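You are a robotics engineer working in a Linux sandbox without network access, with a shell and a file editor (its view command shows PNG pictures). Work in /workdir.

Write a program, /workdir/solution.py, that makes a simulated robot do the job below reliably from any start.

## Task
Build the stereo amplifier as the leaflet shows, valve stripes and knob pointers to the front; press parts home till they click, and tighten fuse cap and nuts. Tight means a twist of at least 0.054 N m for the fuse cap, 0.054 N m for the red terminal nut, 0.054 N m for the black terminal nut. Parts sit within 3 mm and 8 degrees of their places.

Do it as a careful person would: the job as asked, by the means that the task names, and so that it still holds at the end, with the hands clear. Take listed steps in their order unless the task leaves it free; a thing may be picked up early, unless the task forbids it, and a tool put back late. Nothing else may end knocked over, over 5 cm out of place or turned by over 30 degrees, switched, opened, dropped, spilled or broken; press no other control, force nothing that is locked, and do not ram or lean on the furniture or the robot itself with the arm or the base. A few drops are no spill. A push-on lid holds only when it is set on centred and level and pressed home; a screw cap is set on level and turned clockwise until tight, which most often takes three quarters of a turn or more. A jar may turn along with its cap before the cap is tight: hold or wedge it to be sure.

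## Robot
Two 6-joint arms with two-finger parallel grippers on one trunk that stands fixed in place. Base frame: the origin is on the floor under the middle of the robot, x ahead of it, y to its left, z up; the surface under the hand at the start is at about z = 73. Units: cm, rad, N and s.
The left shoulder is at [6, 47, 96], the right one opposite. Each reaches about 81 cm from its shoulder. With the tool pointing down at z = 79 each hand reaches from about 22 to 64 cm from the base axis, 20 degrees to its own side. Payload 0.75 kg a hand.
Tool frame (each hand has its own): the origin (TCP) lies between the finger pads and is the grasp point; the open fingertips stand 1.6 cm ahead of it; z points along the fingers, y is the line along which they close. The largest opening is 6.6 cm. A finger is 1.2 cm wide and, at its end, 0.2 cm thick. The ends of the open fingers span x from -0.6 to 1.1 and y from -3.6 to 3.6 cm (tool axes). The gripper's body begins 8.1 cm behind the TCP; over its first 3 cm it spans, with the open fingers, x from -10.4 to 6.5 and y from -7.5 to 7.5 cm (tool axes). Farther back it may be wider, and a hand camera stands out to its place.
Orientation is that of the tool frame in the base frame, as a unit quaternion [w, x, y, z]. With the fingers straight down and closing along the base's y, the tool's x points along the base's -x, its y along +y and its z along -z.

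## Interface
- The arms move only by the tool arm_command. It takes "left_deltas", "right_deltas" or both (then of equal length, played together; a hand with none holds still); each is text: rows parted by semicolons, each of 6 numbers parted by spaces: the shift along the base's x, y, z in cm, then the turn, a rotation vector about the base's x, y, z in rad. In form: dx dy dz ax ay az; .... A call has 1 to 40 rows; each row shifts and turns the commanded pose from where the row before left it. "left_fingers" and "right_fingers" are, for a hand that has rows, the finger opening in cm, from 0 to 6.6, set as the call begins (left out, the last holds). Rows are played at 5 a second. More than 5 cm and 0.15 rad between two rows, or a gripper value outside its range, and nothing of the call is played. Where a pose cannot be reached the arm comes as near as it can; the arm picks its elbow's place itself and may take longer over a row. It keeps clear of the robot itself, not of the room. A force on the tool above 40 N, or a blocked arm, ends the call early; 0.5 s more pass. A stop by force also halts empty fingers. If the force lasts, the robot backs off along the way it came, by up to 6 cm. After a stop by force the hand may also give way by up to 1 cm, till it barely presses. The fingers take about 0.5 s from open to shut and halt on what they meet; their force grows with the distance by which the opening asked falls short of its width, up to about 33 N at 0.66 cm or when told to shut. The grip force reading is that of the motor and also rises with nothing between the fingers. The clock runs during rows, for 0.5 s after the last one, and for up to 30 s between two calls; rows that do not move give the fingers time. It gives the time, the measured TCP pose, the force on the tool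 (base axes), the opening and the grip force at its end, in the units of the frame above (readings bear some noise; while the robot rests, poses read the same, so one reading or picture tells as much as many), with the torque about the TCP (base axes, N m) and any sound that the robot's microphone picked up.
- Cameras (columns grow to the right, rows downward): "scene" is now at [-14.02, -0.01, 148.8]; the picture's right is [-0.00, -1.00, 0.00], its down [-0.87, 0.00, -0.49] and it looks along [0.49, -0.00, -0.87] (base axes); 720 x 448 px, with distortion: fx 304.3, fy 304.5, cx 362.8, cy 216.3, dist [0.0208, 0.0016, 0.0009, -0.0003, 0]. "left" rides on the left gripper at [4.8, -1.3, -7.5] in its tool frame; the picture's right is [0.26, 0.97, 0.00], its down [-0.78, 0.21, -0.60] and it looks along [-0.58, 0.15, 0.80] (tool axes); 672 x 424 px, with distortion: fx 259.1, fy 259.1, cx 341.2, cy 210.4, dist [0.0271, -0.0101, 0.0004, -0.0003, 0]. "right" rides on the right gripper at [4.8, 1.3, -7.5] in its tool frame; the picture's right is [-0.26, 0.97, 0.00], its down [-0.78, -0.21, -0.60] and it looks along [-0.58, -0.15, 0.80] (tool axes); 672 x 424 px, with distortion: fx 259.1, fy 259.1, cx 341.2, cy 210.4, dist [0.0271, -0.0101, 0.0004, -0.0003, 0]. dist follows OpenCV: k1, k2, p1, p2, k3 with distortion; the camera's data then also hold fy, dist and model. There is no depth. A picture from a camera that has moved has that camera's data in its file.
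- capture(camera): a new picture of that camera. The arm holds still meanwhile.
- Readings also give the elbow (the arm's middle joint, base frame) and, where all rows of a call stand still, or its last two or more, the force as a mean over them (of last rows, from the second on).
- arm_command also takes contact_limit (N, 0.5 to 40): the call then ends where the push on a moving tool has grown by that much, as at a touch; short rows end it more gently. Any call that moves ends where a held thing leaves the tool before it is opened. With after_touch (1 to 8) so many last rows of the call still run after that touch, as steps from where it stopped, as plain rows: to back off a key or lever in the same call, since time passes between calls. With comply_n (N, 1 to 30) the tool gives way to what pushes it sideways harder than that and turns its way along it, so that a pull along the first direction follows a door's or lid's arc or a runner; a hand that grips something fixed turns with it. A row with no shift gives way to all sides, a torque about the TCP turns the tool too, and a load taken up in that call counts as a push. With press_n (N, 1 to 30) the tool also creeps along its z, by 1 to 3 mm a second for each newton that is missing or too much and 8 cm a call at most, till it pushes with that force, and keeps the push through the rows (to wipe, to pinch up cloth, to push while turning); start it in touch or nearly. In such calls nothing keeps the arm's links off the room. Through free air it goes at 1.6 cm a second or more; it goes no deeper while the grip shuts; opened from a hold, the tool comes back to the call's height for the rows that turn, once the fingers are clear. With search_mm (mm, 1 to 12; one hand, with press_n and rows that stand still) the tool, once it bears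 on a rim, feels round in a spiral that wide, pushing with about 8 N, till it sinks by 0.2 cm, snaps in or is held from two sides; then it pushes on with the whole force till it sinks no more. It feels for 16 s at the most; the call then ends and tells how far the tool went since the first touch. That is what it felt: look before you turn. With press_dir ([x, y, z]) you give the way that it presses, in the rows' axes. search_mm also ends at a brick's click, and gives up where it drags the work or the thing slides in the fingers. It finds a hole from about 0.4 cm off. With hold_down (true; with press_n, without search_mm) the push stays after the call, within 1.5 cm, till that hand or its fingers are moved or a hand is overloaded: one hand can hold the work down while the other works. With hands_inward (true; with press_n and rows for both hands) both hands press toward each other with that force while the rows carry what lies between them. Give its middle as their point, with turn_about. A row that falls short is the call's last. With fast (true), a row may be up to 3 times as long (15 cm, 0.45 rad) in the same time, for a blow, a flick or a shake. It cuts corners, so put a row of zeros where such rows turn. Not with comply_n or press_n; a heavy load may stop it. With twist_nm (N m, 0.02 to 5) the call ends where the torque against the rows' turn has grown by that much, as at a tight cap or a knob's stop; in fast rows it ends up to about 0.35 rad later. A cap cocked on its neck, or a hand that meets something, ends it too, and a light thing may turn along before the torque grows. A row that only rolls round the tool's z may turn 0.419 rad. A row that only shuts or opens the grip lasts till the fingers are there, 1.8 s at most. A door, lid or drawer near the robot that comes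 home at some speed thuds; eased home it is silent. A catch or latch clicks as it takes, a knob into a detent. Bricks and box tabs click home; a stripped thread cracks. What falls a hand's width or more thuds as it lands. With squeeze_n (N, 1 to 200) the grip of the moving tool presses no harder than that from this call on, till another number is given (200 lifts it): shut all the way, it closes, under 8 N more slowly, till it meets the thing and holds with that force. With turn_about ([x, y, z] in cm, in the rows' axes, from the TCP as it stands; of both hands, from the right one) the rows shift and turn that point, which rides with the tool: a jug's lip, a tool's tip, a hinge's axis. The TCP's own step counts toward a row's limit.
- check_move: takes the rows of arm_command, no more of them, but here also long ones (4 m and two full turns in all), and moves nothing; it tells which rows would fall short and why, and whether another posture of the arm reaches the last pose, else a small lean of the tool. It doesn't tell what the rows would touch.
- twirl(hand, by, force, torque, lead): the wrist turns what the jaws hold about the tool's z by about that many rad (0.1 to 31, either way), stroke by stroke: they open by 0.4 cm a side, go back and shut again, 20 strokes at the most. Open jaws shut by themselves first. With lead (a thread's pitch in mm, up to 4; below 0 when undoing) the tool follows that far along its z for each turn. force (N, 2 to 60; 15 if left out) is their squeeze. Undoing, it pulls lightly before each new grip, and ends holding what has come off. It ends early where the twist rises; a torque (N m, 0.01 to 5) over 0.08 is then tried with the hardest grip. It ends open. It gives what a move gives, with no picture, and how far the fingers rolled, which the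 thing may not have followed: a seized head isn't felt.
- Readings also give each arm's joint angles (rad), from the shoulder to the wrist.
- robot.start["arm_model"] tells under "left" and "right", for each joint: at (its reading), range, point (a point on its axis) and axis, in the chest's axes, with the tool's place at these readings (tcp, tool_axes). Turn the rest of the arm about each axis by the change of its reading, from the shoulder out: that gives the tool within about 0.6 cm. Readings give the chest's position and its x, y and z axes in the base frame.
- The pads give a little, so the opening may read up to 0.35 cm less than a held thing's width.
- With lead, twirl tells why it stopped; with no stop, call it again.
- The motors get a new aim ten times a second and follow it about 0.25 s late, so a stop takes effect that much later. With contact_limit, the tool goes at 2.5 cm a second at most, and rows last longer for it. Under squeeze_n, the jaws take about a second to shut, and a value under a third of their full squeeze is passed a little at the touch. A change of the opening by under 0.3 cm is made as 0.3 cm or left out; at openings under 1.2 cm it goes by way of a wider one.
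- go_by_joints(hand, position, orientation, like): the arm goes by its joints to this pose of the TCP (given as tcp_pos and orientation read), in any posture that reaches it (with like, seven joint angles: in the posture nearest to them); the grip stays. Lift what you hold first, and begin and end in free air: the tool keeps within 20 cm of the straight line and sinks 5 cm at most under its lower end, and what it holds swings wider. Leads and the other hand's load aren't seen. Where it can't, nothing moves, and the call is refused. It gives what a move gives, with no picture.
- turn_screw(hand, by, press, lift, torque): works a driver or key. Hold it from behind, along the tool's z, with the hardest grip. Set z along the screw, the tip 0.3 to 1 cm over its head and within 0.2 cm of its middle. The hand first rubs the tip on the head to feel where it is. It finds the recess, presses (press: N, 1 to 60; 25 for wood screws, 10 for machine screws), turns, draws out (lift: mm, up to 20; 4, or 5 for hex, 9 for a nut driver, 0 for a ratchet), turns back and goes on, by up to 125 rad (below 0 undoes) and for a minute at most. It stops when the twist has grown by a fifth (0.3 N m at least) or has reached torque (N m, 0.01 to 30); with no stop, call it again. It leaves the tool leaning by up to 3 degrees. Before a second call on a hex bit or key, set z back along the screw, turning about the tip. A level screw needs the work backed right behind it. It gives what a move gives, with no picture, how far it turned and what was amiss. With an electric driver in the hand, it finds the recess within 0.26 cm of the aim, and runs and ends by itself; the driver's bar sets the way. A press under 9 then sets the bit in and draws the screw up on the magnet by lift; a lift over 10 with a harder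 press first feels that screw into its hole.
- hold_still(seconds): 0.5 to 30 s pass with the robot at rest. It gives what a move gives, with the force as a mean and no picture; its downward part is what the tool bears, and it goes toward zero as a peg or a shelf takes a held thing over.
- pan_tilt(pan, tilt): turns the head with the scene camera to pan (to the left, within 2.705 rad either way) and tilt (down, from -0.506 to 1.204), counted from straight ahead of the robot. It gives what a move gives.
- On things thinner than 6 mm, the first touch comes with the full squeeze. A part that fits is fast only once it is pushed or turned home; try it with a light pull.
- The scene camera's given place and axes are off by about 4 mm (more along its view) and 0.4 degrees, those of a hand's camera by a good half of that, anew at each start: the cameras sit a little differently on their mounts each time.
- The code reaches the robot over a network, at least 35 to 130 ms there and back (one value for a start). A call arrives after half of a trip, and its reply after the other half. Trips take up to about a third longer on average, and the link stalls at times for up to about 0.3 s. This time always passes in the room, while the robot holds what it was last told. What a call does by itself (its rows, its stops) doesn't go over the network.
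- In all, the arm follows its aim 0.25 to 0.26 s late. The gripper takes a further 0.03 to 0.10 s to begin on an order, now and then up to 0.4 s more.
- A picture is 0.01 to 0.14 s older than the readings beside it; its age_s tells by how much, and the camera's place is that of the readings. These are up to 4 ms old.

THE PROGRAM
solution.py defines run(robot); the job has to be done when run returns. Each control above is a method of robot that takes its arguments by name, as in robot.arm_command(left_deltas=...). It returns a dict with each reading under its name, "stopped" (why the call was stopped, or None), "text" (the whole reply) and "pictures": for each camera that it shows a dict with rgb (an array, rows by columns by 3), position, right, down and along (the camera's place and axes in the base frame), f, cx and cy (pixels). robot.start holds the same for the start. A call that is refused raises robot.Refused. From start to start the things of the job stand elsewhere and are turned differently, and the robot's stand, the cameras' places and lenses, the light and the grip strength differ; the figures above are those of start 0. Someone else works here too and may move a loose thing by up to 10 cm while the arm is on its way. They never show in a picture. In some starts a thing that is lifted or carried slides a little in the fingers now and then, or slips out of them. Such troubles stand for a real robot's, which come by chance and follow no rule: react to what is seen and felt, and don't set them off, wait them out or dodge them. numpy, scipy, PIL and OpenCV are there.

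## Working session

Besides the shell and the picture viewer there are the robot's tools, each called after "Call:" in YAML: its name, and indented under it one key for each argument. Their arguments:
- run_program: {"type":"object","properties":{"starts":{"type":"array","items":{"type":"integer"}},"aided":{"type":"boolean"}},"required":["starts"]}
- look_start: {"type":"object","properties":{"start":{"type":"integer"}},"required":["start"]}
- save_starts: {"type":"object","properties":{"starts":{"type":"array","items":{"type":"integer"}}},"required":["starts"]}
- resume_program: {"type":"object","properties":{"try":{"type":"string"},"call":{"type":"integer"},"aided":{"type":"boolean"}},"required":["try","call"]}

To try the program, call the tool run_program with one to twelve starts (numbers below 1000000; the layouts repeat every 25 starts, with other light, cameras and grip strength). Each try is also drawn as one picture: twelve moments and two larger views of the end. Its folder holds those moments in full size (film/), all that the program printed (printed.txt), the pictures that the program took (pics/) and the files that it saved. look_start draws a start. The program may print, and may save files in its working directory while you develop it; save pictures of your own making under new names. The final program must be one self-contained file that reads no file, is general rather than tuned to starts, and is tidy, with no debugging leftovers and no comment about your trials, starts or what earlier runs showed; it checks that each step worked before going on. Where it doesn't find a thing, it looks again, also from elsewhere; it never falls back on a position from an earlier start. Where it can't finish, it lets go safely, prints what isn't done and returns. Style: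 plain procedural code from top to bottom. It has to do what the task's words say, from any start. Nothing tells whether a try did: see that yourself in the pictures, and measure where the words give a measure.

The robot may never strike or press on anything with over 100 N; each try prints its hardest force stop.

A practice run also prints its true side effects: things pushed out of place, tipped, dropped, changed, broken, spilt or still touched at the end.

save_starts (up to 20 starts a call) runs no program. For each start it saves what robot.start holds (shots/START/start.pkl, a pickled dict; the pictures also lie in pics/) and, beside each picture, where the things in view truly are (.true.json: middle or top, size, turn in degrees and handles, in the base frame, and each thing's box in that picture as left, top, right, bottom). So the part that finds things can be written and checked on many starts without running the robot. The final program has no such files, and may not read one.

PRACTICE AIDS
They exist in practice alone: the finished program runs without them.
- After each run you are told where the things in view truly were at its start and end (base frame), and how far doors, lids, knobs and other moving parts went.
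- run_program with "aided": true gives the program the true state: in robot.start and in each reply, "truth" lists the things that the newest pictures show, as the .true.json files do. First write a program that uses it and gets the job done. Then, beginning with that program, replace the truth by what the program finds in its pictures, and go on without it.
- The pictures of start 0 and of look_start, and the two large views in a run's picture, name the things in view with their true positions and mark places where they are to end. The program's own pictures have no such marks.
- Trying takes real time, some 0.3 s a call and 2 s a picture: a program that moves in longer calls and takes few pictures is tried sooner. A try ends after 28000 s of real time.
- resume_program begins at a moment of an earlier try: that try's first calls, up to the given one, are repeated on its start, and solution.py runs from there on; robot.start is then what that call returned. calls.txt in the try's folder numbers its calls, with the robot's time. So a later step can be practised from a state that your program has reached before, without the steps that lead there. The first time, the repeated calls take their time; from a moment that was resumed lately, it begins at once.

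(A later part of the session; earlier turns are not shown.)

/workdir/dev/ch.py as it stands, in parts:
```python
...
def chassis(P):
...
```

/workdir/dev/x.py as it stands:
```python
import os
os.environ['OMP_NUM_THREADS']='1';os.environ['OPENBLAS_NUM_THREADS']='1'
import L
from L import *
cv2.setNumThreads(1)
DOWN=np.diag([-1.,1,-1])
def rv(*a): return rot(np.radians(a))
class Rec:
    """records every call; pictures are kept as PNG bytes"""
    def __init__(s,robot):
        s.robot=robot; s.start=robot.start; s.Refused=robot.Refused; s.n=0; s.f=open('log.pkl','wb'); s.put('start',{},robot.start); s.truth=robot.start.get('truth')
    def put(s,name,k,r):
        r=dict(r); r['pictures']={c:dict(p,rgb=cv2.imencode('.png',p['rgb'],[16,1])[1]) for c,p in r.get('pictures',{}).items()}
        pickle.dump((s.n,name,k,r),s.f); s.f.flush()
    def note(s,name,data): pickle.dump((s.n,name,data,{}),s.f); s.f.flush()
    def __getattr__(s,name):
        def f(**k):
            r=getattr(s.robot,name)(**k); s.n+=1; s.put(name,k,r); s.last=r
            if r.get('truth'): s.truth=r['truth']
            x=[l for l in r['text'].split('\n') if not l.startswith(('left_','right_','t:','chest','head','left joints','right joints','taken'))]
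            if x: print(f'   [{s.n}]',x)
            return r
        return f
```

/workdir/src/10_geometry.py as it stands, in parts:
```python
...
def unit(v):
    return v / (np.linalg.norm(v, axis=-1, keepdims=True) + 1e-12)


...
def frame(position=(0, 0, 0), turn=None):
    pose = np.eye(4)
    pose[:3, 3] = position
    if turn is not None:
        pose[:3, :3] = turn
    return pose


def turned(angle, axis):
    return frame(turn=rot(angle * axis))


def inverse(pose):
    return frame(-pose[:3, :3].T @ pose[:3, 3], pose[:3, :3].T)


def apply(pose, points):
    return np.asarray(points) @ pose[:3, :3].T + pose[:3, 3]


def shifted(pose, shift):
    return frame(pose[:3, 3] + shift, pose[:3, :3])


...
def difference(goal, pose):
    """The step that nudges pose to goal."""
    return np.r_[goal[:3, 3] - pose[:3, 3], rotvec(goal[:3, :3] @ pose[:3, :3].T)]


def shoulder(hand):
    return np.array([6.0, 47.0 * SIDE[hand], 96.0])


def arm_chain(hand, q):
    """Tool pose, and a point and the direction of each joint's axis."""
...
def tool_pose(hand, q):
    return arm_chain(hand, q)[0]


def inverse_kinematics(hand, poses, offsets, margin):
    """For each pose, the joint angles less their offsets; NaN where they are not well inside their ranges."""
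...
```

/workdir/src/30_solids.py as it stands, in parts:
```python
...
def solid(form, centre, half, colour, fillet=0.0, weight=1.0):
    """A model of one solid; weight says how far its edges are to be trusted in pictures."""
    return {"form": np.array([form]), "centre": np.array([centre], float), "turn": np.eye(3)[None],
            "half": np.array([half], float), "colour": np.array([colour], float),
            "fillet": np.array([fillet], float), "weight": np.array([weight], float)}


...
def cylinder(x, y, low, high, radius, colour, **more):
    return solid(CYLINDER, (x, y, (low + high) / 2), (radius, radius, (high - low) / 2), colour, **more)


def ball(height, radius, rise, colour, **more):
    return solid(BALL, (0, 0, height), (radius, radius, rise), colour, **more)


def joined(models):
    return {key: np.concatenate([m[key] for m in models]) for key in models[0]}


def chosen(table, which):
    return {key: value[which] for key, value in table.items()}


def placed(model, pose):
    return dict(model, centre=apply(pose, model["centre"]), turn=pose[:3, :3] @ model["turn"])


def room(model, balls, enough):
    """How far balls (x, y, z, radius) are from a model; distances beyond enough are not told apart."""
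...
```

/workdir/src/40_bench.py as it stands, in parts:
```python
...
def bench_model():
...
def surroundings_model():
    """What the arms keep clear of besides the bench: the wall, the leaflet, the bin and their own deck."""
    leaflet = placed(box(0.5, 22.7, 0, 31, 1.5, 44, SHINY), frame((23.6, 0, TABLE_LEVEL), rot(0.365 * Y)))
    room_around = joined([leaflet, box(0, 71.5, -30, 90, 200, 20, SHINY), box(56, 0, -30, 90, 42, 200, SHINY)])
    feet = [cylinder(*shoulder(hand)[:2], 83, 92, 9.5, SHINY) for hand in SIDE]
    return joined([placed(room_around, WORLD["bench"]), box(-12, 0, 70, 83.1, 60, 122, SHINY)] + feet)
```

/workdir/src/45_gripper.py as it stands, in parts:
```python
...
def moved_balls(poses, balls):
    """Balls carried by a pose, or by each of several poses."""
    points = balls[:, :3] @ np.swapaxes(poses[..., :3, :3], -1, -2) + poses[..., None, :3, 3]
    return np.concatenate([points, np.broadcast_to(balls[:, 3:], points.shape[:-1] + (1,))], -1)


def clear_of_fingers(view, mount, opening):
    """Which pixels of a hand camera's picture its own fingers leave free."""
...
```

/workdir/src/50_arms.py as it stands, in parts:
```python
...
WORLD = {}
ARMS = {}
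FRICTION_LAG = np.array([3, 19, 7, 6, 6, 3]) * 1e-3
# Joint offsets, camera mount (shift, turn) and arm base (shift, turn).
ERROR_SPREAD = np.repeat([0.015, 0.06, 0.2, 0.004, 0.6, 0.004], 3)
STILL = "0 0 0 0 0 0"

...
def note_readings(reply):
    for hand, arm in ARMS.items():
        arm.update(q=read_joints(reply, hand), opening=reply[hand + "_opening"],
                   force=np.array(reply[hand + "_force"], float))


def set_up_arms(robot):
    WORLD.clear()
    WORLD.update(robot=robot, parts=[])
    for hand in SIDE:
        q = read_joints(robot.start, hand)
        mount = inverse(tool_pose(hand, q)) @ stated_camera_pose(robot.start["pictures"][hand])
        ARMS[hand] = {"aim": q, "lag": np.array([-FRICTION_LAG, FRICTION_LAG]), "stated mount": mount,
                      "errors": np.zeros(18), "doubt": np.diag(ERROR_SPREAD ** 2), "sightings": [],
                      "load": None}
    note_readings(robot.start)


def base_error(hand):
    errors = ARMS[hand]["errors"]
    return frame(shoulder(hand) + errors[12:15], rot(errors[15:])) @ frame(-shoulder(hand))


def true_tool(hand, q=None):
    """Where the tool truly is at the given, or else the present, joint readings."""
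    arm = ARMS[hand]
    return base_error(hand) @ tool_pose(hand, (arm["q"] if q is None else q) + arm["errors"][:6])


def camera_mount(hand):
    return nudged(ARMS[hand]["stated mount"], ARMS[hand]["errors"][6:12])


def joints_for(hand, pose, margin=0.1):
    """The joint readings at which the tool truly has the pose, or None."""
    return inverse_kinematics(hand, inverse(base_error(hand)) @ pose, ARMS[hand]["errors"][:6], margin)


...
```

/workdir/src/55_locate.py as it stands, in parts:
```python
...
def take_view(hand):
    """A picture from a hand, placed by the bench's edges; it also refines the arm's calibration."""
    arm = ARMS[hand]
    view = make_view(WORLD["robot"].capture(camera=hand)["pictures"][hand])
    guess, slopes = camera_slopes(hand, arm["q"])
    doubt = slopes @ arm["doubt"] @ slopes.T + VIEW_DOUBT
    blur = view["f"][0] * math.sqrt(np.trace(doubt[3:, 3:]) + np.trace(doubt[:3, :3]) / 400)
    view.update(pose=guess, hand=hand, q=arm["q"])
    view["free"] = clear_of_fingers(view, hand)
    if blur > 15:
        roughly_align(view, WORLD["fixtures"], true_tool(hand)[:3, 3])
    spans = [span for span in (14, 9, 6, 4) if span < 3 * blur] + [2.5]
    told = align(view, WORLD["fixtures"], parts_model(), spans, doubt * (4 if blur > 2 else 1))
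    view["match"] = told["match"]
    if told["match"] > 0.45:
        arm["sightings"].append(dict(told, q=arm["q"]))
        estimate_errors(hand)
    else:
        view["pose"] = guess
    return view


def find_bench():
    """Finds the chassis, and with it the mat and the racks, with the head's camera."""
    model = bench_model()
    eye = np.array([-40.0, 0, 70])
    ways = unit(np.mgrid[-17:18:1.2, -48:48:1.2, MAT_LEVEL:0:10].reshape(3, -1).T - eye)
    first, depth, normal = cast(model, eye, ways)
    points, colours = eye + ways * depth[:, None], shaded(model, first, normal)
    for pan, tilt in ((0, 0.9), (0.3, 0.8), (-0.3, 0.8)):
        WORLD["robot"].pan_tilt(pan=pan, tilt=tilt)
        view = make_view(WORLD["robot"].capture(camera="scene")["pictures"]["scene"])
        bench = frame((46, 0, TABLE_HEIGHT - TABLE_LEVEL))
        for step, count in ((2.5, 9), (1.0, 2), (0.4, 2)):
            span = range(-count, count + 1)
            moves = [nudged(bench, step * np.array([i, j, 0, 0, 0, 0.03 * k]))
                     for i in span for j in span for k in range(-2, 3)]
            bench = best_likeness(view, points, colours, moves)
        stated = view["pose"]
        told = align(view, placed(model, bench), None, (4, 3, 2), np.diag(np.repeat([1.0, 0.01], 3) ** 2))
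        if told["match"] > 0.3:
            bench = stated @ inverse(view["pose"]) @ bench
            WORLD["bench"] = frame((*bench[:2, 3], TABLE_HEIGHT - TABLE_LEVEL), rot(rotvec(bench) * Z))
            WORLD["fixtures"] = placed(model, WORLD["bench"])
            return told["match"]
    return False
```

View /tmp/m.png

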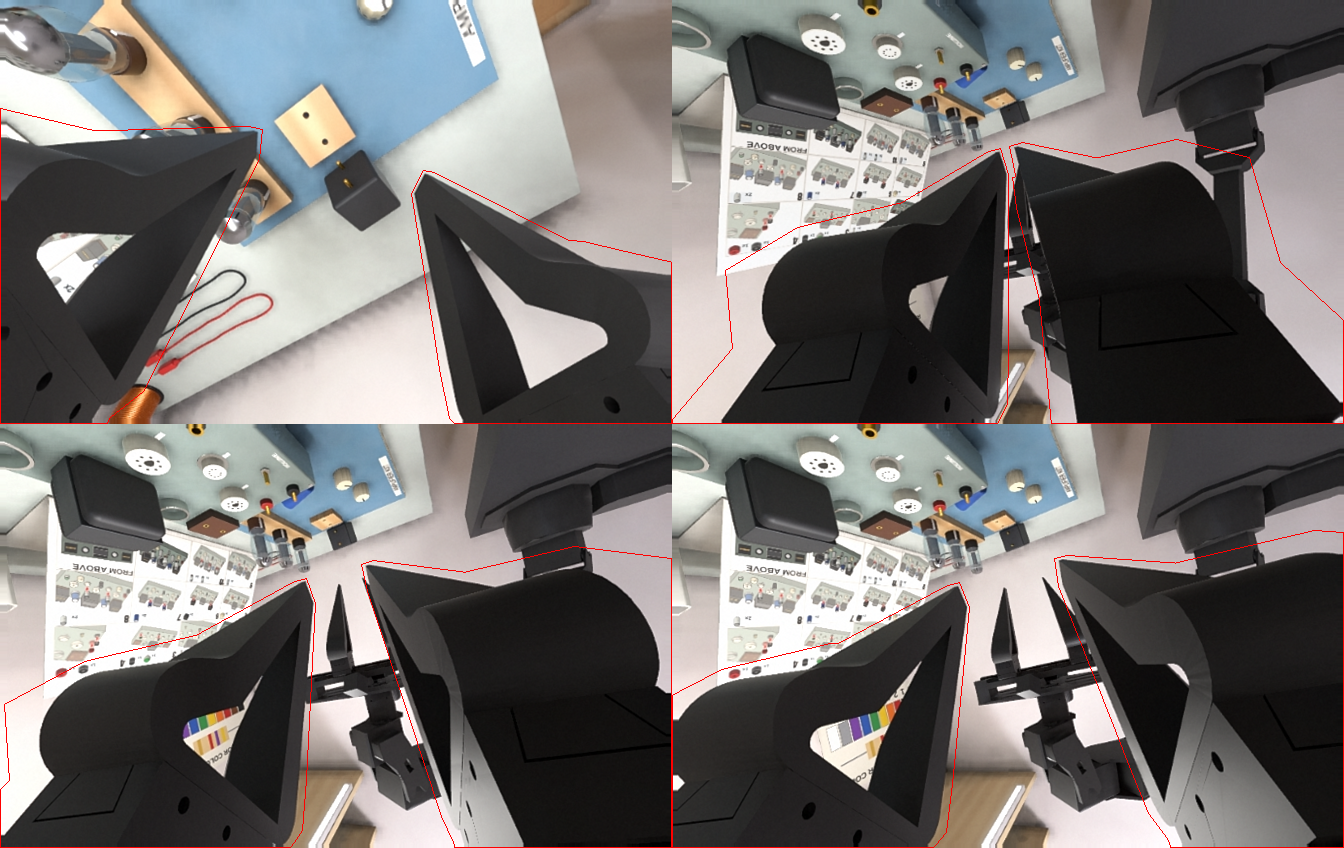

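```bash
cd /workdir && cat > src/42_parts.py <<'E'
# ---------------------------------------------------------------------------
# The parts. A part's origin is the middle of the face that it is seated on; as
# fitted, its z points up and its stripe or pointer faces -x.
# ---------------------------------------------------------------------------

BLUE, CREAM, GREEN, IRON = (50, 80, 165), (240, 225, 190), (60, 190, 90), (85, 85, 92)


def kind(solids, radius, grip, rise, fastening="click", symmetry=24, rests=("standing", "lying")):
    """Radius and height of the grip, the rise that frees it from its seat, and its like ways round."""
    model = joined(solids)
    return {"model": model, "radius": radius, "grip": grip, "rise": rise, "fastening": fastening,
            "symmetry": symmetry, "rests": rests,
            "foot": np.min(model["centre"][:, 2] - model["half"][:, 2]),
            "top": np.max(model["centre"][:, 2] + model["half"][:, 2])}


def nut(colour):
    return kind([cylinder(0, 0, 0.3, 1.6, 0.88, colour), cylinder(0, 0, 0, 0.3, 0.62, colour),
                 cylinder(0, 0, -0.005, 1.605, 0.27, HOLE)], 0.9, 1.05, 1.05, "screw")


KINDS = {
    "cartridge fuse": kind([cylinder(0, 0, 0, 3.2, 0.3, SHINY)], 0.3, 2.8, 1.65, "loose", rests=()),
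    "pilot lamp jewel": kind([cylinder(0, 0, 0, 0.8, 0.9, SHINY), ball(0.8, 0.7, 0.6, GREEN),
                              cylinder(0, 0, -0.7, 0, 0.45, SHINY)], 0.9, 0.45, 0.7, rests=("rack",)),
    "fuse cap": kind([cylinder(0, 0, 0, 2.5, 0.98, BLACK)], 1.0, 1.6, 0.7, "screw"),
    "black terminal nut": nut(BLACK),
    "red terminal nut": nut(RED),
    "pointer knob": kind([cylinder(0, 0, 0, 2.05, 1.42, CREAM), box(-0.8, 0, 2.05, 2.06, 1.3, 0.24, BLACK)],
                         1.45, 1.3, 1.4, symmetry=1, rests=("standing",)),
    "output transformer": kind([box(0, 0, 0, 5.1, 5.2, 5.2, IRON, fillet=0.3)]
                               + [cylinder(0, y, -1.1, 0, 0.2, BRASS) for y in (-1.5, 1.5)],
                               2.6, 2.7, 1.1, symmetry=2, rests=("lying",)),
    "smoothing capacitor": kind([cylinder(0, 0, 0, 5.78, 1.5, BLUE, fillet=0.15),
                                 cylinder(0, 0, 5.78, 5.8, 1.25, WHITE)], 1.5, 4.0, 1.15),
    "small driver valve": kind([cylinder(0, 0, 0, 4.0, 1.05, SHINY), ball(4.0, 1.05, 0.95, SHINY),
                                cylinder(0, 0, -0.65, 0, 0.6, SHINY, weight=0)],
                               1.05, 3.2, 0.65, symmetry=1, rests=("rack",)),
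    "valve shield": kind([cylinder(0, 0, 0, 6.3, 1.4, SHINY)], 1.4, 4.6, 5.9),
    "output valve": kind([cylinder(0, 0, 0, 1.9, 1.5, BROWN), cylinder(0, 0, 1.9, 6.6, 1.55, SHINY),
                          ball(6.6, 1.55, 1.45, SHINY), cylinder(0, 0, -1.35, 0, 0.95, SHINY, weight=0)],
                         1.55, 5.8, 1.35, symmetry=1, rests=("rack",)),
    "rectifier valve": kind([cylinder(0, 0, 0, 1.9, 1.5, BROWN), ball(5.3, 2.0, 3.75, SHINY),
                             cylinder(0, 0, -1.35, 0, 0.95, SHINY, weight=0)],
                            2.0, 5.0, 1.35, symmetry=1, rests=("rack",)),
}

# The leaflet's steps: each part and its seat on the chassis.
STEPS = [("cartridge fuse", (-6.4, 0, 0.1)),
         ("fuse cap", (-6.4, 0, 1.05)), ("pilot lamp jewel", (-4.2, -15, 0.75)),
         ("red terminal nut", (-1.8, 15, 0.7)), ("black terminal nut", (-6.4, 15, 0.7)),
         ("pointer knob", (-6, -9.8, 0.2)), ("pointer knob", (-6, 9.8, 0.2)),
         ("output transformer", (7, -13.3, 1.15)), ("output transformer", (7, 13.3, 1.15)),
         ("smoothing capacitor", (7, -7, 0.05)), ("smoothing capacitor", (7, 7, 0.05)),
         ("small driver valve", (-2.6, 5.3, 0.92)), ("small driver valve", (-2.6, -5.3, 0.92)),
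         ("valve shield", (-2.6, 5.3, 0.05)), ("valve shield", (-2.6, -5.3, 0.05)),
         ("output valve", (0, -10.5, 1.45)), ("rectifier valve", (0, 0, 1.45)), ("output valve", (0, 10.5, 1.45))]

# The holes of the racks: where a part that stands in one has its origin.
RACK_HOLES = [("output valve", (7.3, 39, -3.65)), ("output valve", (7.3, 31.5, -3.65)),
              ("rectifier valve", (7.3, 24, -3.65)),
              ("small driver valve", (7.3, -23, -4.04)), ("small driver valve", (7.3, -29.5, -4.04)),
              ("cartridge fuse", (7.3, -35.5, MAT_LEVEL)), ("pilot lamp jewel", (7.3, -40.5, -4.04))]


def on_bench(position, turn=None):
    return WORLD["bench"] @ frame(position, turn)


def new_part(name, pose):
    return dict(KINDS[name], name=name, pose=pose, hand=None, fitted=False)


def part_pose(part):
    """Where a part is. The pose of a held part is kept in its hand's tool frame."""
    return true_tool(part["hand"]) @ part["pose"] if part["hand"] else part["pose"]


def middle_of(part, pose=None):
    return apply(part_pose(part) if pose is None else pose, Z * part["top"] / 2)


def parts_model(*left_out):
    return joined([chosen(WORLD["fixtures"], slice(0))]
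                  + [placed(part["model"], part_pose(part)) for part in WORLD["parts"]
                     if not any(part is other for other in left_out)])


def obstacles(*left_out):
    return joined([WORLD["fixtures"], WORLD["surroundings"], parts_model(*left_out)])
E
python3 - <<'E'
p='/workdir/src/50_arms.py';s=open(p).read()
s=s[:s.index('def joints_for')]+'''def joints_for(hand, poses, margin=0.05):
    """The joint readings at which the tool truly has each pose; NaN where it is out of reach."""
    return inverse_kinematics(hand, inverse(base_error(hand)) @ poses, ARMS[hand]["errors"][:6], margin)


def command(hand, rows, fingers=None, **options):
    if fingers is not None:
        options[hand + "_fingers"] = float(np.clip(fingers, 0, WIDE_OPEN))
    text = "; ".join(" ".join("%.5f" % value for value in row) for row in rows)
    reply = WORLD["robot"].arm_command(**{hand + "_deltas": text}, **options)
    note_readings(reply)
    return reply


def play(hand, aims, pace=1.0, rest=0, **options):
    """Sends the arm's aim through the given joint angles, then lets it rest for some rows."""
    arm = ARMS[hand]
    rows, pose = [], tool_pose(hand, arm["aim"])
    for aim in aims:
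        step = difference(tool_pose(hand, aim), pose)
        count = 1 + int(max(np.linalg.norm(step[:3]) / 4, np.linalg.norm(step[3:]) / 0.135,
                            np.abs(aim - arm["aim"]).max() / 0.22) / pace)
        while True:
            poses = [pose] + [tool_pose(hand, q) for q in np.linspace(arm["aim"], aim, count + 1)[1:]]
            steps = np.array([difference(b, a) for a, b in zip(poses, poses[1:])])
            if np.all(np.linalg.norm(steps.reshape(-1, 2, 3), axis=2) < (4.8, 0.145)):
                break
            count += 1
        rows += list(steps)
        arm["aim"], pose = aim, poses[-1]
    rows += [STILL] * rest
    for first in range(0, len(rows), 40):
        reply = command(hand, rows[first:first + 40], **options)
        if reply["stopped"] or "out of reach" in reply["text"]:
            arm["aim"] = arm["q"]
            break
    return reply


def track_aim(hand, before):
    """A joint that has moved freely trails its aim by its lag; this keeps the reckoned aim true."""
    arm = ARMS[hand]
    moved, lead = arm["q"] - before, arm["aim"] - arm["q"]
    pushed = (np.abs(moved) > 0.002) & (moved * lead > 0)
    arm["aim"] = arm["q"] + np.where(pushed, np.sign(moved) * arm["lag"], lead.clip(-arm["lag"], arm["lag"]))


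def drive(hand, path, **options):
    """Moves through joint readings, with each aim set ahead by the lag that friction causes."""
    arm = ARMS[hand]
    aims, before, lead = [], arm["q"], (arm["aim"] - arm["q"]).clip(-arm["lag"], arm["lag"])
    for q in path:
        lead = np.where(np.abs(q - before) > 0.002, np.sign(q - before) * arm["lag"], lead)
        aims.append(q + lead)
        before = q
    reply = play(hand, aims, **options)
    if options.get("rest") and not reply["stopped"]:
        arm["aim"] = arm["q"] + lead
    return reply


def shift_to(hand, point, target, **options):
    """Brings a point of the tool to a place nearby. The aim is only shifted, as turns are played coarsely."""
    arm = ARMS[hand]
    tool, points, axes = arm_chain(hand, arm["aim"])
    per_shift = np.linalg.inv(np.hstack([np.cross(axes, tool[:3, 3] - points), axes]))[:3]
    truly, points, axes = arm_chain(hand, arm["q"] + arm["errors"][:6])
    slopes = np.cross(axes, apply(truly, point) - points)
    miss = target - apply(true_tool(hand), point)
    shift, before = miss, arm["q"]
    for step in (0.25, 0.1, 0.04, 0.015):
        shifts = shift + step * np.mgrid[-4:5, -4:5, -4:5].reshape(3, -1).T
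        lead = arm["aim"] - arm["q"] + shifts @ per_shift
        left = (miss - (lead - lead.clip(-arm["lag"], arm["lag"])) @ slopes) * (1, 1, 0.4)
        shift = shifts[np.argmin(np.sum(left ** 2 + 0.004 * (shifts - miss) ** 2, 1))]
    count = 1 + int(np.linalg.norm(shift) / 0.7)
    reply = command(hand, [np.r_[shift / count, 0, 0, 0]] * count + [STILL], **options)
    arm["aim"] = arm["q"] if reply["stopped"] else arm["aim"] + shift @ per_shift
    track_aim(hand, before)
    return target - apply(true_tool(hand), point)
'''
s=s.replace('FRICTION_LAG = np.array([3, 19, 7, 6, 6, 3]) * 1e-3','FRICTION_LAG = np.array([2.5, 18, 6.5, 2.5, 5, 2]) * 1e-3')
s=s.replace('STILL = "0 0 0 0 0 0"','STILL = np.zeros(6)').replace('"lag": np.array([-FRICTION_LAG, FRICTION_LAG])','"lag": FRICTION_LAG')
s=s.replace('0.2, 0.004, 0.6, 0.004]','0.2, 0.004, 1.5, 0.012]')
open(p,'w').write(s)
p='/workdir/src/55_locate.py';s=open(p).read()
s=s.replace('clear_of_fingers(view, hand)','clear_of_fingers(view, camera_mount(hand), arm["opening"])')
s=s.replace('''            return told["match"]
''','''            WORLD["surroundings"] = surroundings_model()
            return True
''')
open(p,'w').write(s)
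E
cat > src/52_paths.py <<'E'
# ---------------------------------------------------------------------------
# Paths that keep clear of the bench, the parts and the other arm.
# ---------------------------------------------------------------------------

def arm_balls(hand, q, opening):
    """Balls that fill a hand, its forearm and what it holds."""
    arm = ARMS[hand]
    tool, points, _ = arm_chain(hand, q + arm["errors"][:6])
    balls = [moved_balls(tool, SHUT_HAND + opening * HAND_SPREAD),
             np.column_stack([np.linspace(points[3], points[2], 6)[1:], np.full(5, 4.5)])]
    if arm["load"]:
        part = arm["load"]
        radius = np.linalg.norm(part["model"]["half"][0, :2]) if part["symmetry"] == 2 else part["radius"]
        heights = np.linspace(part["foot"] + 0.6 * radius, part["top"] - 0.6 * radius, 5)
        balls.append(moved_balls(tool @ part["pose"], np.array([(0, 0, z, radius) for z in heights])))
    return moved_balls(base_error(hand), np.vstack(balls))


def arm_model(hand):
    balls = arm_balls(hand, ARMS[hand]["q"], ARMS[hand]["opening"])
    return joined([solid(BALL, b[:3], [b[3] + 0.7] * 3, SHINY, weight=0) for b in balls if b[3] > 0.4])


def all_obstacles(hand):
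    return joined([obstacles(ARMS[hand]["load"]), arm_model(OTHER[hand])])


def rising(hand, q, height):
    """Joint readings that lift the tool straight up, or about the shoulder where that is out of reach."""
    path, count = [q], int(np.ceil(height / 2))
    for _ in range(count):
        pose = true_tool(hand, path[-1])
        lifted = joints_for(hand, shifted(pose, Z * height / count))
        if np.isnan(lifted[0]):
            lifted = path[-1].copy()
            lifted[1] -= height / count / np.linalg.norm(pose[:3, 3] - shoulder(hand))
        path.append(lifted)
    return path


def way_to(hand, start, goal, opening, model):
    """Joint readings that lead up, across and down to the goal with room to spare, or None."""
    ups, downs = rising(hand, start, 16), rising(hand, goal, 16)
    own = [room(model, np.array([arm_balls(hand, q, opening) for q in path]), 2).min(1) for path in (ups, downs)]
    usable = [np.minimum.accumulate(r) > min(r[0], 0.5) - 0.15 for r in own]
    for i, j in sorted(itertools.product((0, 1, 2, 4, 6, 8), repeat=2), key=sum):
        count = 2 + int(np.abs(ups[i] - downs[j]) @ (50, 40, 30, 15, 15, 10) / 3)
        needed = min(1.2, 0.1 * count)
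        if usable[0][i] and usable[1][j] and min(own[0][i], own[1][j]) > needed:
            balls = np.array([arm_balls(hand, q, opening) for q in np.linspace(ups[i], downs[j], count)])
            if room(model, balls, 2).min() > needed:
                return ups[1:i + 1] + downs[j::-1]
    return None


def home_joints(hand):
    return inverse_kinematics(hand, frame((26, 38 * SIDE[hand], 105), DOWN), 0, 0)


def travel(hand, goal, fingers=None):
    """Takes the arm to the given joint readings. Tells whether it got there."""
    arm, model = ARMS[hand], all_obstacles(hand)
    if np.isnan(goal[0]):
        return False
    opening = max(arm["opening"], fingers or 0)
    for _ in range(3):
        path = way_to(hand, arm["q"], goal, opening, model)
        if path is None:
            legs = [way_to(hand, a, b, opening, model)
                    for a, b in ((arm["q"], home_joints(hand)), (home_joints(hand), goal))]
            if None in legs:
                return False
            path = legs[0] + legs[1]
        drive(hand, path, fingers=fingers, rest=2)
        if np.linalg.norm(difference(true_tool(hand, goal), true_tool(hand)) * np.repeat([1, 12], 3)) < 2:
            return True
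    return False


def go_home(hand):
    return np.abs(ARMS[hand]["q"] - home_joints(hand)).max() < 0.1 or travel(hand, home_joints(hand))


def lift(hand, height, **options):
    return drive(hand, rising(hand, ARMS[hand]["q"], height)[1:], pace=0.25, **options)


def lower(hand, point, target, heights, tolerance):
    """Lowers a point of the tool in steps onto a place, correcting sideways at each. Gives the last miss."""
    for height in heights:
        miss = shift_to(hand, point, target + height * Z)
    for _ in range(5):
        if np.linalg.norm(miss * (1, 1, 0.5)) < tolerance:
            break
        miss = shift_to(hand, point, target + heights[-1] * Z)
    return miss
E
cat > src/60_plan.py <<'E'
# ---------------------------------------------------------------------------
# Choosing grasps. A part that no hand can take straight to its seat is set down
# on the way, turned or within the other hand's reach, and taken anew.
# ---------------------------------------------------------------------------

PITCHES = np.radians([0, 180] + [side * angle for side in (1, -1)
                                 for angle in (15, 25, 35, 45, 53, 60, 68, 90, 115, 127, 135, 150)])
SPINS = np.radians(np.arange(0, 360, 15))
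FINGER_GAP = 0.55
TRANSFER_COST = 3.0


def pinch_point(part):
    """The point of the tool at which it pinches a part."""
    return FINGERTIP - Z * min(0.1 + 0.3 * part["radius"], 0.7)


def grasps(part):
    """Poses of the tool in the part's frame, by pitch (camera up if positive) and spin."""
    return np.array([[frame(part["grip"] * Z, rot(spin * Z) @ rot(pitch * Y) @ DOWN) for spin in SPINS]
                     for pitch in PITCHES]) @ frame(-pinch_point(part))


def posture_cost(q):
    cost = 2.0 * np.exp(-np.minimum(q - JOINT_LOW, JOINT_HIGH - q) / 0.22).sum(-1)
    return np.nan_to_num(cost + 0.03 * np.abs(q[..., 5]) + 0.1 * np.abs(q[..., 3]), nan=np.inf)


def grasp_costs(part, tools, model, rise=2.0, roll=0.05):
    """For each hand and grasp, how awkward it is; infinite if it is out of reach or the hand has no room."""
    costs = np.full((2,) + tools.shape[:2], np.inf, np.float32)
    worth = (np.abs(tools[..., 2, 1]) < roll) & (tools[..., 2, 2] < -0.3)
    if part["symmetry"] == 2:
        worth &= np.arange(len(SPINS)) % 6 == 0
    for k, hand in enumerate(SIDE):
        low, high = (joints_for(hand, frame(z * Z) @ tools[worth], 0.1) for z in (0, rise))
        costs[k][worth] = (posture_cost(low) + posture_cost(high)) / 2
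    worth &= np.isfinite(costs).any(0)
    tools = tools[worth]
    balls = SHUT_HAND + 2 * (part["radius"] + FINGER_GAP) * HAND_SPREAD
    spare = room(model, moved_balls(tools, balls), 1.0).min(-1, initial=1.0)
    costs[:, worth] += (np.where(spare > -0.05, 3 * np.exp(-spare.clip(-0.1) / 0.2), np.inf)
                        + 1.5 * (1 + tools[:, 2, 2]) + 8 * tools[:, 2, 1] ** 2)
    return costs


def ways_round(pose, costs, count):
    """A place's poses and grasp costs for so many equal turns of the part about its axis."""
    return [(pose @ turned(SPINS[k], Z), np.roll(costs, -k, 2)) for k in range(0, len(SPINS), len(SPINS) // count)]


def free_spots(part, model):
    """Well spread places on the mat, in the bench's frame, where there is room for a part."""
    edge = 1.5 + part["top"] / 2
    spots = np.mgrid[MAT_X[0] + edge:4, MAT_Y[0] + edge:MAT_Y[1] - edge].reshape(2, -1).T
    points = apply(WORLD["bench"], np.column_stack([spots, np.full(len(spots), MAT_LEVEL + 0.8)]))
    upright = chosen(model, model["centre"][:, 2] > TABLE_HEIGHT + 1.05)
    spare = room(upright, np.column_stack([points, np.full(len(points), part["radius"])]), 6)
    spare -= 0.005 * np.abs(points[:, 1])
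    found = []
    while spare.max() > 0.8 and len(found) < 16:
        found.append(spots[np.argmax(spare)])
        spare[np.linalg.norm(spots - found[-1], axis=1) < 5.5] = 0
    return found


def resting_places(part, model):
    places = []
    for x, y in free_spots(part, model):
        if "standing" in part["rests"]:
            places.append(on_bench((x, y, MAT_LEVEL)))
        if "lying" in part["rests"]:
            places += [on_bench((x, y, MAT_LEVEL + part["radius"]), rot(yaw * Z) @ rot(np.pi / 2 * Y))
                       @ frame(-part["top"] / 2 * Z) for yaw in SPINS[::2]]
    upright = chosen(model, model["centre"][:, 2] > TABLE_HEIGHT + 1.05)
    body = np.array([(0, side * part["radius"], z, 0.5) for side in (-1, 0, 1)
                     for z in np.linspace(part["foot"], part["top"], 5)])
    places = [pose for pose in places if room(upright, moved_balls(pose, body), 1).min() > 0]
    holes = [on_bench(hole) for name, hole in RACK_HOLES if name == part["name"] and "rack" in part["rests"]]
    return places + [pose for pose in holes if room(parts_model(part), np.r_[pose[:3, 3] + Z, 1][None], 1) > 0]


def plan_transfer(part, seat):
    """The first move on the best way to a seat: its hand, grasp and where it puts the part. None if there is none."""
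    model, table = obstacles(part), grasps(part)
    here = grasp_costs(part, part["pose"] @ table, model, roll=0.55)
    at_seat = grasp_costs(part, seat @ table, model, part["rise"] + 1.5)
    if part["fastening"] == "screw":
        at_seat = np.mean([np.roll(at_seat, k, 2) for k in range(5)], 0)
    options = [(pose, costs, True) for pose, costs in ways_round(seat, at_seat, part["symmetry"])]
    onward = np.min([costs for _, costs, _ in options], 0)
    if (here + onward).min() > 1.5 + TRANSFER_COST:
        rests = [way for pose in resting_places(part, model) for way in ways_round(
            pose, grasp_costs(part, pose @ table, model) + 0.3 * (1 - pose[2, 2]), 4 if part["symmetry"] == 2 else 24)]
        for _ in range(2):
            remaining = [TRANSFER_COST + (costs + onward).min() for _, costs in rests]
            for (_, costs), extra in zip(rests, remaining):
                onward = np.minimum(onward, costs + extra)
        options += [(pose, costs + extra, False) for (pose, costs), extra in zip(rests, remaining)]
    place, costs, last = min(options, key=lambda option: (here + option[1]).min())
    k, pitch, spin = np.unravel_index(np.argmin(here + costs), here.shape)
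    cost = (here + costs).min()
    if np.isinf(cost):
        return None
    return {"hand": list(SIDE)[k], "grasp": table[pitch, spin], "place": place, "last": last, "cost": cost}
E
cat > dev/t.py <<'E'
"""worlds from the truth files"""
from L import *
import json
def stand(s):
    t=truth_of(s);f=[x for x in t if x['name']=='cartridge fuse'][0]['centre'];return np.array([f[0]-7.3,f[1]+35.5,79.2])
def truth_of(s):
    t={}
    for f in glob.glob(f'/workdir/shots/{s}/pics/*.true.json'):
        for x in json.load(open(f))['things']: t[(x['name'],tuple(x['centre']))]=x
    return list(t.values())
def true_pose(x,flip=0):
    k=KINDS[x['name']];R=rot(np.radians(x['yaw']+90)*Z)
    if x['tilt']>5: R=rot(np.radians(x['yaw']+90+180*flip)*Z)@rot(np.radians(x['tilt'] if x['name']!='output transformer' or x['tilt']<40 else 90)*Y)
    return frame(x['centre'],R)@frame(-Z*(k['top']+k['foot'])/2)
def set_bench(c):
    WORLD['bench']=frame(c);WORLD['fixtures']=placed(bench_model(),WORLD['bench']);WORLD['surroundings']=surroundings_model()
def world(s,flip=0):
    import types
    set_up_arms(types.SimpleNamespace(start=pickle.load(open(f'/workdir/shots/{s}/start.pkl','rb'))))
    set_bench(stand(s));WORLD['parts']=[new_part(x['name'],true_pose(x,flip)) for x in truth_of(s)]
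def pitch_of(g): return np.degrees(np.arctan2(g[2,0],-g[2,2]))
if __name__=='__main__':
  for s in map(int,sys.argv[1:]):
    world(s,s%2);o=[];t=time.time()
    for name,seat in STEPS:
        c=[(plan_transfer(p,on_bench(seat)),p) for p in WORLD['parts'] if p['name']==name and not p['fitted']]
        if not c: continue
        pl,p=min(c,key=lambda a:a[0]['cost'] if a[0] else 1e9);w=name.split()[-1][:5]+(':%.0f'%pl['cost'] if pl else ':NONE')
        for i in range(5):
            if not pl: break
            w+=' %s%.0f'%(pl['hand'][0].upper(),pitch_of(pl['grasp']));p['pose']=pl['place']
            if pl['last']: break
            pl=plan_transfer(p,on_bench(seat))
        p.update(pose=on_bench(seat),fitted=True);o.append(w)
    print(s,stand(s)[0],'%.0fs'%(time.time()-t),' | '.join(o))
E
cd dev && python3 t.py 0 1 2 4 5 11
```

```text
0 38.400000000000006 10s fuse:1 R-25 | cap:9 R90 R35 | nut:2 L-25 | knob:1 L15 | knob:1 L15 | trans:3 R-68 | trans:7 L90 L45 | capac:10 L-68 L15 | capac:10 L90 L53 L15 | valve:3 R45 | valve:NONE | shiel:4 R-45 | shiel:NONE | valve:1 L-15 | valve:0 L0 | valve:0 L0
1 53.400000000000006 6s fuse:1 R-25 | nut:5 R-15 L-15 | nut:5 R15 L-15 | knob:3 L-35 | knob:1 L0 | trans:6 R90 R-45 | trans:3 L-60 | capac:NONE | capac:NONE | valve:2 R-35 | valve:1 R-15 | shiel:2 R-45 | shiel:4 R68 | valve:4 L-53 | valve:2 L-25 | valve:1 L-15
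2 48.400000000000006 10s fuse:1 R-15 | nut:5 R0 L0 | nut:6 R-15 L0 | knob:2 L-35 | knob:1 L0 | trans:6 R115 R-45 | trans:6 L90 L-35 | capac:9 L60 R-25 | capac:9 L90 L-35 | valve:2 R-25 | valve:1 R-15 | shiel:3 R45 | shiel:7 R115 R-45 | valve:2 L-45 | valve:1 L-25 | valve:1 L-15
4 48.400000000000006 10s fuse:1 R-15 | nut:5 R0 L-15 | nut:14 R127 L68 | knob:2 L-35 | knob:1 L15 | trans:7 L90 R45 | trans:8 R90 L45 | capac:8 L45 R-25 | capac:8 L90 L-35 | valve:2 R-25 | valve:1 R-15 | shiel:3 R-68 | shiel:6 R115 R-45 | valve:2 L-45 | valve:1 L-25 | valve:1 L-15
5 38.400000000000006 3s fuse:1 R-25 | nut:1 L0 | nut:5 R0 L0 | knob:1 L15 | knob:1 L15 | trans:6 R115 R-45 | trans:NONE | capac:1 L15 | capac:0 L0 | valve:2 R-35 | valve:1 R-15 | shiel:3 R-45 | shiel:3 R-53 | valve:1 L-15 | valve:0 L0 | valve:0 L0
11 53.400000000000006 9s fuse:1 R-25 | nut:5 R0 L-15 | nut:13 R127 L68 | knob:3 L-35 | knob:1 L0 | trans:6 R90 R-45 | trans:2 L-45 | capac:NONE | capac:NONE | valve:2 R-35 | valve:1 R-15 | shiel:2 R-45 | shiel:NONE | valve:4 L-53 | valve:2 L-25 | valve:1 L-15
```

```bash
cd /workdir && cat > dev/e.py <<'E'
from x import *
from t import *
def start_no(): return int(os.getcwd().split('start')[-1].split('_')[0])
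def calibrate():
    c=WORLD['bench'][:3,3]
    for h in SIDE: drive(h,[home_joints(h)])
    for h,sg in SIDE.items():
        for p,yaw,tilt in (((-3,10,15),-40,0),((-3,8,12),-80,-15),((-6,12,12),-130,0),((-3,14,11),-50,-30),((-6,8,14),-50,-55),((-5,10,12),120,45),((0,30,15),90,0),((-3,34,13),10,10),((-8,30,12),-100,0)):
            if travel(h,joints_for(h,frame(c+np.multiply(p,[1,sg,1]),rv(0,0,yaw*sg)@rv(0,tilt,0)@DOWN))): take_view(h)
        go_home(h)
def pick(part,h,grasp,sq=200):
    tool=part['pose']@grasp;P=pinch_point(part)
    if not travel(h,joints_for(h,shifted(tool,2.5*Z)),2*(part['radius']+FINGER_GAP)): print('no way');return False
    m=lower(h,P,apply(tool,P),(1.2,.4,0),.07)
    r=command(h,[STILL]*5,fingers=0,squeeze_n=sq)
    print('pick',part['name'],h,'%.0f'%pitch_of(grasp),m.round(2),difference(tool,true_tool(h))[3:],r[h+'_opening'],r[h+'_grasp_force'])
    part.update(pose=inverse(true_tool(h))@part['pose'],hand=h);ARMS[h]['load']=part
    part['pose'][1,3]-=apply(part['pose'],Z*part['grip'])[1]
    lift(h,4);return True
def watch(h,point):
    best=None;model=all_obstacles(h)
    for d in (13,16,20,25):
      for el in (15,25,35):
        for az in range(0,360,15):
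          for roll in (0,180):
            R=rv(0,0,az)@rv(0,90-el,0)@DOWN@rv(0,0,roll)@rv(0,15,0)
            T=frame(point,R)@frame(-(np.array([4.8,-1.3*SIDE[h],-7.5])+d*unit(np.array([-.26,.1*SIDE[h],.96]))))
            q=joints_for(h,T,.1);c=posture_cost(q)*.5+d/4+el/20+.1*np.abs(q-ARMS[h]['q']).max()
            if np.isfinite(c) and (best is None or c<best[0]) and room(model,arm_balls(h,q,6.6),3).min()>2: best=(c,q)
    return best and travel(h,best[1],6.6)
def say(tag,h,part,seat):
    R=WORLD['robot'];r=R.last;d=difference(part_pose(part),seat)
    print(' ',R.n,tag,(d[:3]*10).round(1),np.degrees(d[3:]).round(1),r[h+'_force'],r[h+'_torque'],r[h+'_opening'])
def look(h,part):
    R=WORLD['robot'];v=take_view(h);R.note('view',dict(pose=v['pose'],part=part_pose(part),name=part['name'],hand=h))
    t=min(R.truth,key=lambda x:np.linalg.norm(x['centre']-middle_of(part)));print('  view',R.n,h,'%.2f'%v['match'],t['name'],(t['centre']-WORLD['bench'][:3,3]).round(2),t['yaw'],t['tilt'],t['foot_top_z'])
E
cat > solution.py <<'E'
import sys; sys.path.insert(0,'/workdir/dev')
from e import *
def run(robot):
    sys.stdout=open('out.txt','w',1)
    R=Rec(robot); set_up_arms(R); s=start_no(); set_bench(stand(s))
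    WORLD['parts']=[new_part(x['name'],true_pose(x)) for x in truth_of(s)]
    calibrate()
    for k in (0,5,6,10,11,15,16,17):
        name,seat=STEPS[k];seat=on_bench(seat)
        c=[(plan_transfer(p,seat),p) for p in WORLD['parts'] if p['name']==name and not p['fitted'] and p['pose'][2,2]>.9]
        c=[a for a in c if a[0] and a[0]['last']]
        if not c: continue
        pl,part=min(c,key=lambda a:a[0]['cost']);h=pl['hand'];seat=pl['place']
        if not pick(part,h,pl['grasp']): continue
        travel(h,joints_for(h,shifted(seat@inverse(part['pose']),Z*(part['rise']+2.5))))
        watch(OTHER[h],seat[:3,3]+Z*2.5)
        P=apply(part['pose'],Z*part['foot']);G=seat[:3,3]+Z*(part['foot']+part['rise'])
        lower(h,P,G,(1.5,.8,.4),.05);say('over',h,part,seat);look(h,part);look(OTHER[h],part)
        if s in (5,12):
            for i in range(16):
                r=command(h,[np.r_[0,0,-.4,0,0,0],STILL,STILL]);say('down',h,part,seat)
                if 'click' in r['text'] or r['stopped'] or r[h+'_force'][2]>(6 if k==0 else 28): break
        else:
            for f in (4,10,18,28):
                r=command(h,[STILL]*12,press_n=f,press_dir=[0,0,-1]);say('press%d'%f,h,part,seat)
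                if 'click' in r['text'] or r['stopped'] or k==0: break
        look(OTHER[h],part)
        part.update(pose=part_pose(part),hand=None,fitted=True);ARMS[h]['load']=None
        T=true_tool(h)
        if s in (5,12):
            for i in range(8):
                if r[h+'_force'][2]<4: break
                r=command(h,[np.r_[0,0,.4,0,0,0],STILL,STILL])
        command(h,[STILL]*4,fingers=2*(part['radius']+FINGER_GAP));print('  jump',difference(true_tool(h),T)[:3]*10)
        ARMS[h]['aim']=ARMS[h]['q'];lift(h,5,rest=1);look(OTHER[h],part)
        go_home(OTHER[h]);go_home(h)
E
```

```text
(no output)
```

Call:
run_program:
  starts: [5,12,18,9]
  aided: true

```text
start 5: the program ran to its end; ended at 517 s after 352 calls; force stops 0; side effects: none; picture: runs/009_start5/film.png
truly, at the start (base frame, cm): cartridge fuse middle [45.7, -25.5, 75.6], turned -90.0 degrees; output valve middle [45.7, 49.0, 78.9], turned -115.0 degrees; rectifier valve middle [45.7, 34.0, 79.4], turned -70.0 degrees; output valve middle [45.7, 41.5, 78.9], turned -55.0 degrees; small driver valve middle [45.7, -13.0, 77.3], turned -75.0 degrees; valve shield middle [40.9, -24.3, 75.4], turned 48.0 degrees; smoothing capacitor middle [36.7, 39.0, 76.9], turned -90.0 degrees; output transformer middle [23.4, 23.9, 76.6], turned 4.0 degrees; pointer knob middle [27.7, 43.5, 75.0], turned -50.0 degrees; small driver valve middle [45.7, -19.5, 77.3], turned -120.0 degrees; valve shield middle [40.3, -12.5, 75.4], turned -31.0 degrees; smoothing capacitor middle [36.7, 32.5, 76.9], turned -90.0 degrees; output transformer middle [32.1, -36.7, 76.1], turned -90.0 degrees; pointer knob middle [27.7, 35.5, 75.0], turned -145.0 degrees; red terminal nut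 middle [24.4, -6.5, 74.8], turned 143.0 degrees; black terminal nut middle [42.2, -39.6, 73.8], turned 51.0 degrees
truly, at the end (base frame, cm): cartridge fuse middle [32.0, 9.9, 80.8], turned -97.0 degrees; output valve middle [29.5, -14.8, 75.5], turned 66.0 degrees; rectifier valve middle [40.6, 3.3, 81.0], turned -122.0 degrees; output valve middle [38.4, 20.5, 84.2], turned -90.0 degrees; small driver valve middle [34.6, 11.2, 80.3], turned 2.0 degrees; valve shield middle [41.2, -24.2, 75.4], turned 22.0 degrees; smoothing capacitor middle [36.7, 39.0, 76.9], turned -90.0 degrees; output transformer middle [23.4, 23.9, 76.6], turned -1.0 degrees; pointer knob middle [32.5, 19.8, 80.6], turned -89.0 degrees; small driver valve middle [45.7, -19.5, 77.3], turned -120.0 degrees; valve shield middle [41.7, -13.0, 75.4], turned -15.0 degrees; smoothing capacitor middle [45.4, 17.0, 82.2], turned 3.0 degrees; output transformer middle [32.1, -36.8, 76.1], turned -90.0 degrees; pointer knob middle [32.5, 0.2, 80.6], turned -88.0 degrees; red terminal nut middle [24.4, -6.5, 74.8], turned 143.0 degrees; black terminal nut middle [42.2, -39.6, 73.8], turned 51.0 degrees

start 12: the program ran to its end; ended at 576 s after 393 calls; force stops 1, the hardest at 40 N; side effects: none; picture: runs/009_start12/film.png
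truly, at the start (base frame, cm): cartridge fuse middle [60.7, -35.5, 75.6], turned -90.0 degrees; output valve middle [60.7, 39.0, 78.9], turned -115.0 degrees; rectifier valve middle [60.7, 24.0, 79.4], turned -70.0 degrees; output valve middle [60.7, 31.5, 78.9], turned -55.0 degrees; small driver valve middle [60.7, -23.0, 77.3], turned -75.0 degrees; valve shield middle [39.3, -4.3, 75.4], turned -94.0 degrees; smoothing capacitor middle [44.0, 20.1, 75.5], turned 16.0 degrees; output transformer middle [40.8, 41.4, 76.6], turned 38.0 degrees; pointer knob middle [42.7, 33.5, 75.0], turned -50.0 degrees; small driver valve middle [60.7, -29.5, 77.3], turned -120.0 degrees; valve shield middle [56.3, -33.3, 75.4], turned 22.0 degrees; smoothing capacitor middle [51.7, 22.5, 76.9], turned -90.0 degrees; output transformer middle [58.9, -47.6, 76.0], turned -101.0 degrees; pointer knob middle [42.7, 25.5, 75.0], turned -145.0 degrees; red terminal nut middle [39.8, -29.9, 74.8], turned 159.0 degrees; black terminal nut middle [35.7, -42.2, 74.8], turned 112.0 degrees
truly, at the end (base frame, cm): cartridge fuse middle [49.1, -4.5, 79.5], turned -55.0 degrees; output valve middle [53.8, -11.3, 85.4], turned -91.0 degrees; rectifier valve middle [55.4, -6.3, 81.1], turned -153.0 degrees; output valve middle [70.7, 3.9, 74.5], turned 28.0 degrees; small driver valve middle [55.8, 4.8, 80.3], turned 151.0 degrees; valve shield middle [39.3, -4.8, 75.4], turned -91.0 degrees; smoothing capacitor middle [44.3, 20.2, 75.5], turned 16.0 degrees; output transformer middle [40.8, 41.4, 76.6], turned 38.0 degrees; pointer knob middle [48.9, 10.0, 80.7], turned -69.0 degrees; small driver valve middle [60.7, -29.5, 77.3], turned -120.0 degrees; valve shield middle [56.3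, -33.3, 75.4], turned 22.0 degrees; smoothing capacitor middle [52.1, 22.4, 75.5], turned -154.0 degrees; output transformer middle [58.9, -47.7, 76.0], turned -100.0 degrees; pointer knob middle [47.4, -9.8, 80.7], turned -91.0 degrees; red terminal nut middle [39.8, -29.9, 74.8], turned 159.0 degrees; black terminal nut middle [35.7, -42.2, 74.8], turned 112.0 degrees

start 18: the program ran to its end; ended at 437 s after 236 calls; force stops 1, the hardest at 55 N; side effects: none; picture: runs/009_start18/film.png
truly, at the start (base frame, cm): cartridge fuse middle [45.7, -25.5, 75.6], turned -90.0 degrees; output valve middle [45.7, 49.0, 78.9], turned -115.0 degrees; rectifier valve middle [45.7, 34.0, 79.4], turned -70.0 degrees; output valve middle [45.7, 41.5, 78.9], turned -55.0 degrees; small driver valve middle [45.7, -13.0, 77.3], turned -75.0 degrees; valve shield middle [25.9, -20.5, 75.4], turned 64.0 degrees; smoothing capacitor middle [36.7, 39.0, 76.9], turned -90.0 degrees; output transformer middle [34.6, 55.4, 76.3], turned 90.0 degrees; pointer knob middle [27.7, 43.5, 75.0], turned -50.0 degrees; small driver valve middle [45.7, -19.5, 77.3], turned -120.0 degrees; valve shield middle [34.5, -21.2, 75.4], turned 48.0 degrees; smoothing capacitor middle [34.1, 32.9, 75.5], turned -47.0 degrees; output transformer middle [27.6, -31.2, 76.6], turned -34.0 degrees; pointer knob middle [27.7, 35.5, 75.0], turned -145.0 degrees; red terminal nut middle [25.7, 8.7, 74.8], turned 114.0 degrees; black terminal nut middle [40.2, -39.5, 73.8], turned -84.0 degrees
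truly, at the end (base frame, cm): cartridge fuse middle [32.0, 10.0, 80.8], turned -123.0 degrees; output valve middle [38.5, -0.6, 84.2], turned -90.0 degrees; rectifier valve middle [40.8, 4.6, 81.2], turned -172.0 degrees; output valve middle [41.5, 17.3, 83.0], turned -122.0 degrees; small driver valve middle [36.3, 18.7, 80.2], turned 23.0 degrees; valve shield middle [26.0, -20.6, 75.4], turned 64.0 degrees; smoothing capacitor middle [45.6, 17.0, 82.3], turned 1.0 degrees; output transformer middle [34.6, 55.4, 76.3], turned 90.0 degrees; pointer knob middle [32.5, 19.7, 80.6], turned -91.0 degrees; small driver valve middle [45.7, -19.6, 77.3], turned -120.0 degrees; valve shield middle [34.5, -21.3, 75.4], turned 48.0 degrees; smoothing capacitor middle [34.2, 32.9, 75.5], turned -47.0 degrees; output transformer middle [27.6, -31.2, 76.6], turned -36.0 degrees; pointer knob middle [32.4, -1.5, 80.6], turned -104.0 degrees; red terminal nut middle [25.7, 8.7, 74.8], turned 114.0 degrees; black terminal nut middle [40.2, -39.5, 73.8], turned -84.0 degrees

start 9: the program ran to its end; ended at 476 s after 250 calls; force stops 3, the hardest at 72 N; side effects: none; picture: runs/009_start9/film.png
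truly, at the start (base frame, cm): cartridge fuse middle [55.7, -35.5, 75.6], turned -90.0 degrees; output valve middle [55.7, 39.0, 78.9], turned -115.0 degrees; rectifier valve middle [55.7, 24.0, 79.4], turned -70.0 degrees; output valve middle [55.7, 31.5, 78.9], turned -55.0 degrees; small driver valve middle [55.7, -19.0, 75.0], turned -84.0 degrees; valve shield middle [42.2, -22.5, 75.4], turned 93.0 degrees; smoothing capacitor middle [46.7, 29.0, 76.9], turned -90.0 degrees; output transformer middle [46.0, 44.7, 76.5], turned 90.0 degrees; pointer knob middle [41.1, 34.7, 75.0], turned 134.0 degrees; small driver valve middle [55.7, -29.5, 77.3], turned -120.0 degrees; valve shield middle [43.8, -28.8, 75.4], turned 8.0 degrees; smoothing capacitor middle [46.7, 22.5, 76.9], turned -90.0 degrees; output transformer middle [30.9, -29.8, 76.6], turned 174.0 degrees; pointer knob middle [39.4, 23.7, 75.0], turned -41.0 degrees; red terminal nut middle [35.6, -14.5, 74.8], turned 123.0 degrees; black terminal nut middle [59.7, -46.7, 73.8], turned -91.0 degrees
truly, at the end (base frame, cm): cartridge fuse middle [42.1, 0.0, 80.8], turned -110.0 degrees; output valve middle [54.8, 44.7, 76.0], turned 153.0 degrees; rectifier valve middle [49.8, -5.3, 81.5], turned 56.0 degrees; output valve middle [54.2, 7.3, 81.8], turned -109.0 degrees; small driver valve middle [55.8, -19.0, 75.0], turned -84.0 degrees; valve shield middle [42.3, -22.6, 75.4], turned 93.0 degrees; smoothing capacitor middle [65.8, -10.8, 74.5], turned 80.0 degrees; output transformer middle [45.9, 44.8, 76.5], turned 90.0 degrees; pointer knob middle [42.5, 9.8, 80.7], turned -89.0 degrees; small driver valve middle [45.9, 9.7, 80.3], turned -159.0 degrees; valve shield middle [43.8, -28.9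, 75.4], turned 8.0 degrees; smoothing capacitor middle [46.7, 22.5, 76.9], turned -90.0 degrees; output transformer middle [30.9, -29.9, 76.6], turned 175.0 degrees; pointer knob middle [43.6, -11.5, 80.6], turned -116.0 degrees; red terminal nut middle [35.6, -14.5, 74.8], turned 123.0 degrees; black terminal nut middle [59.7, -46.7, 73.8], turned -91.0 degrees
```

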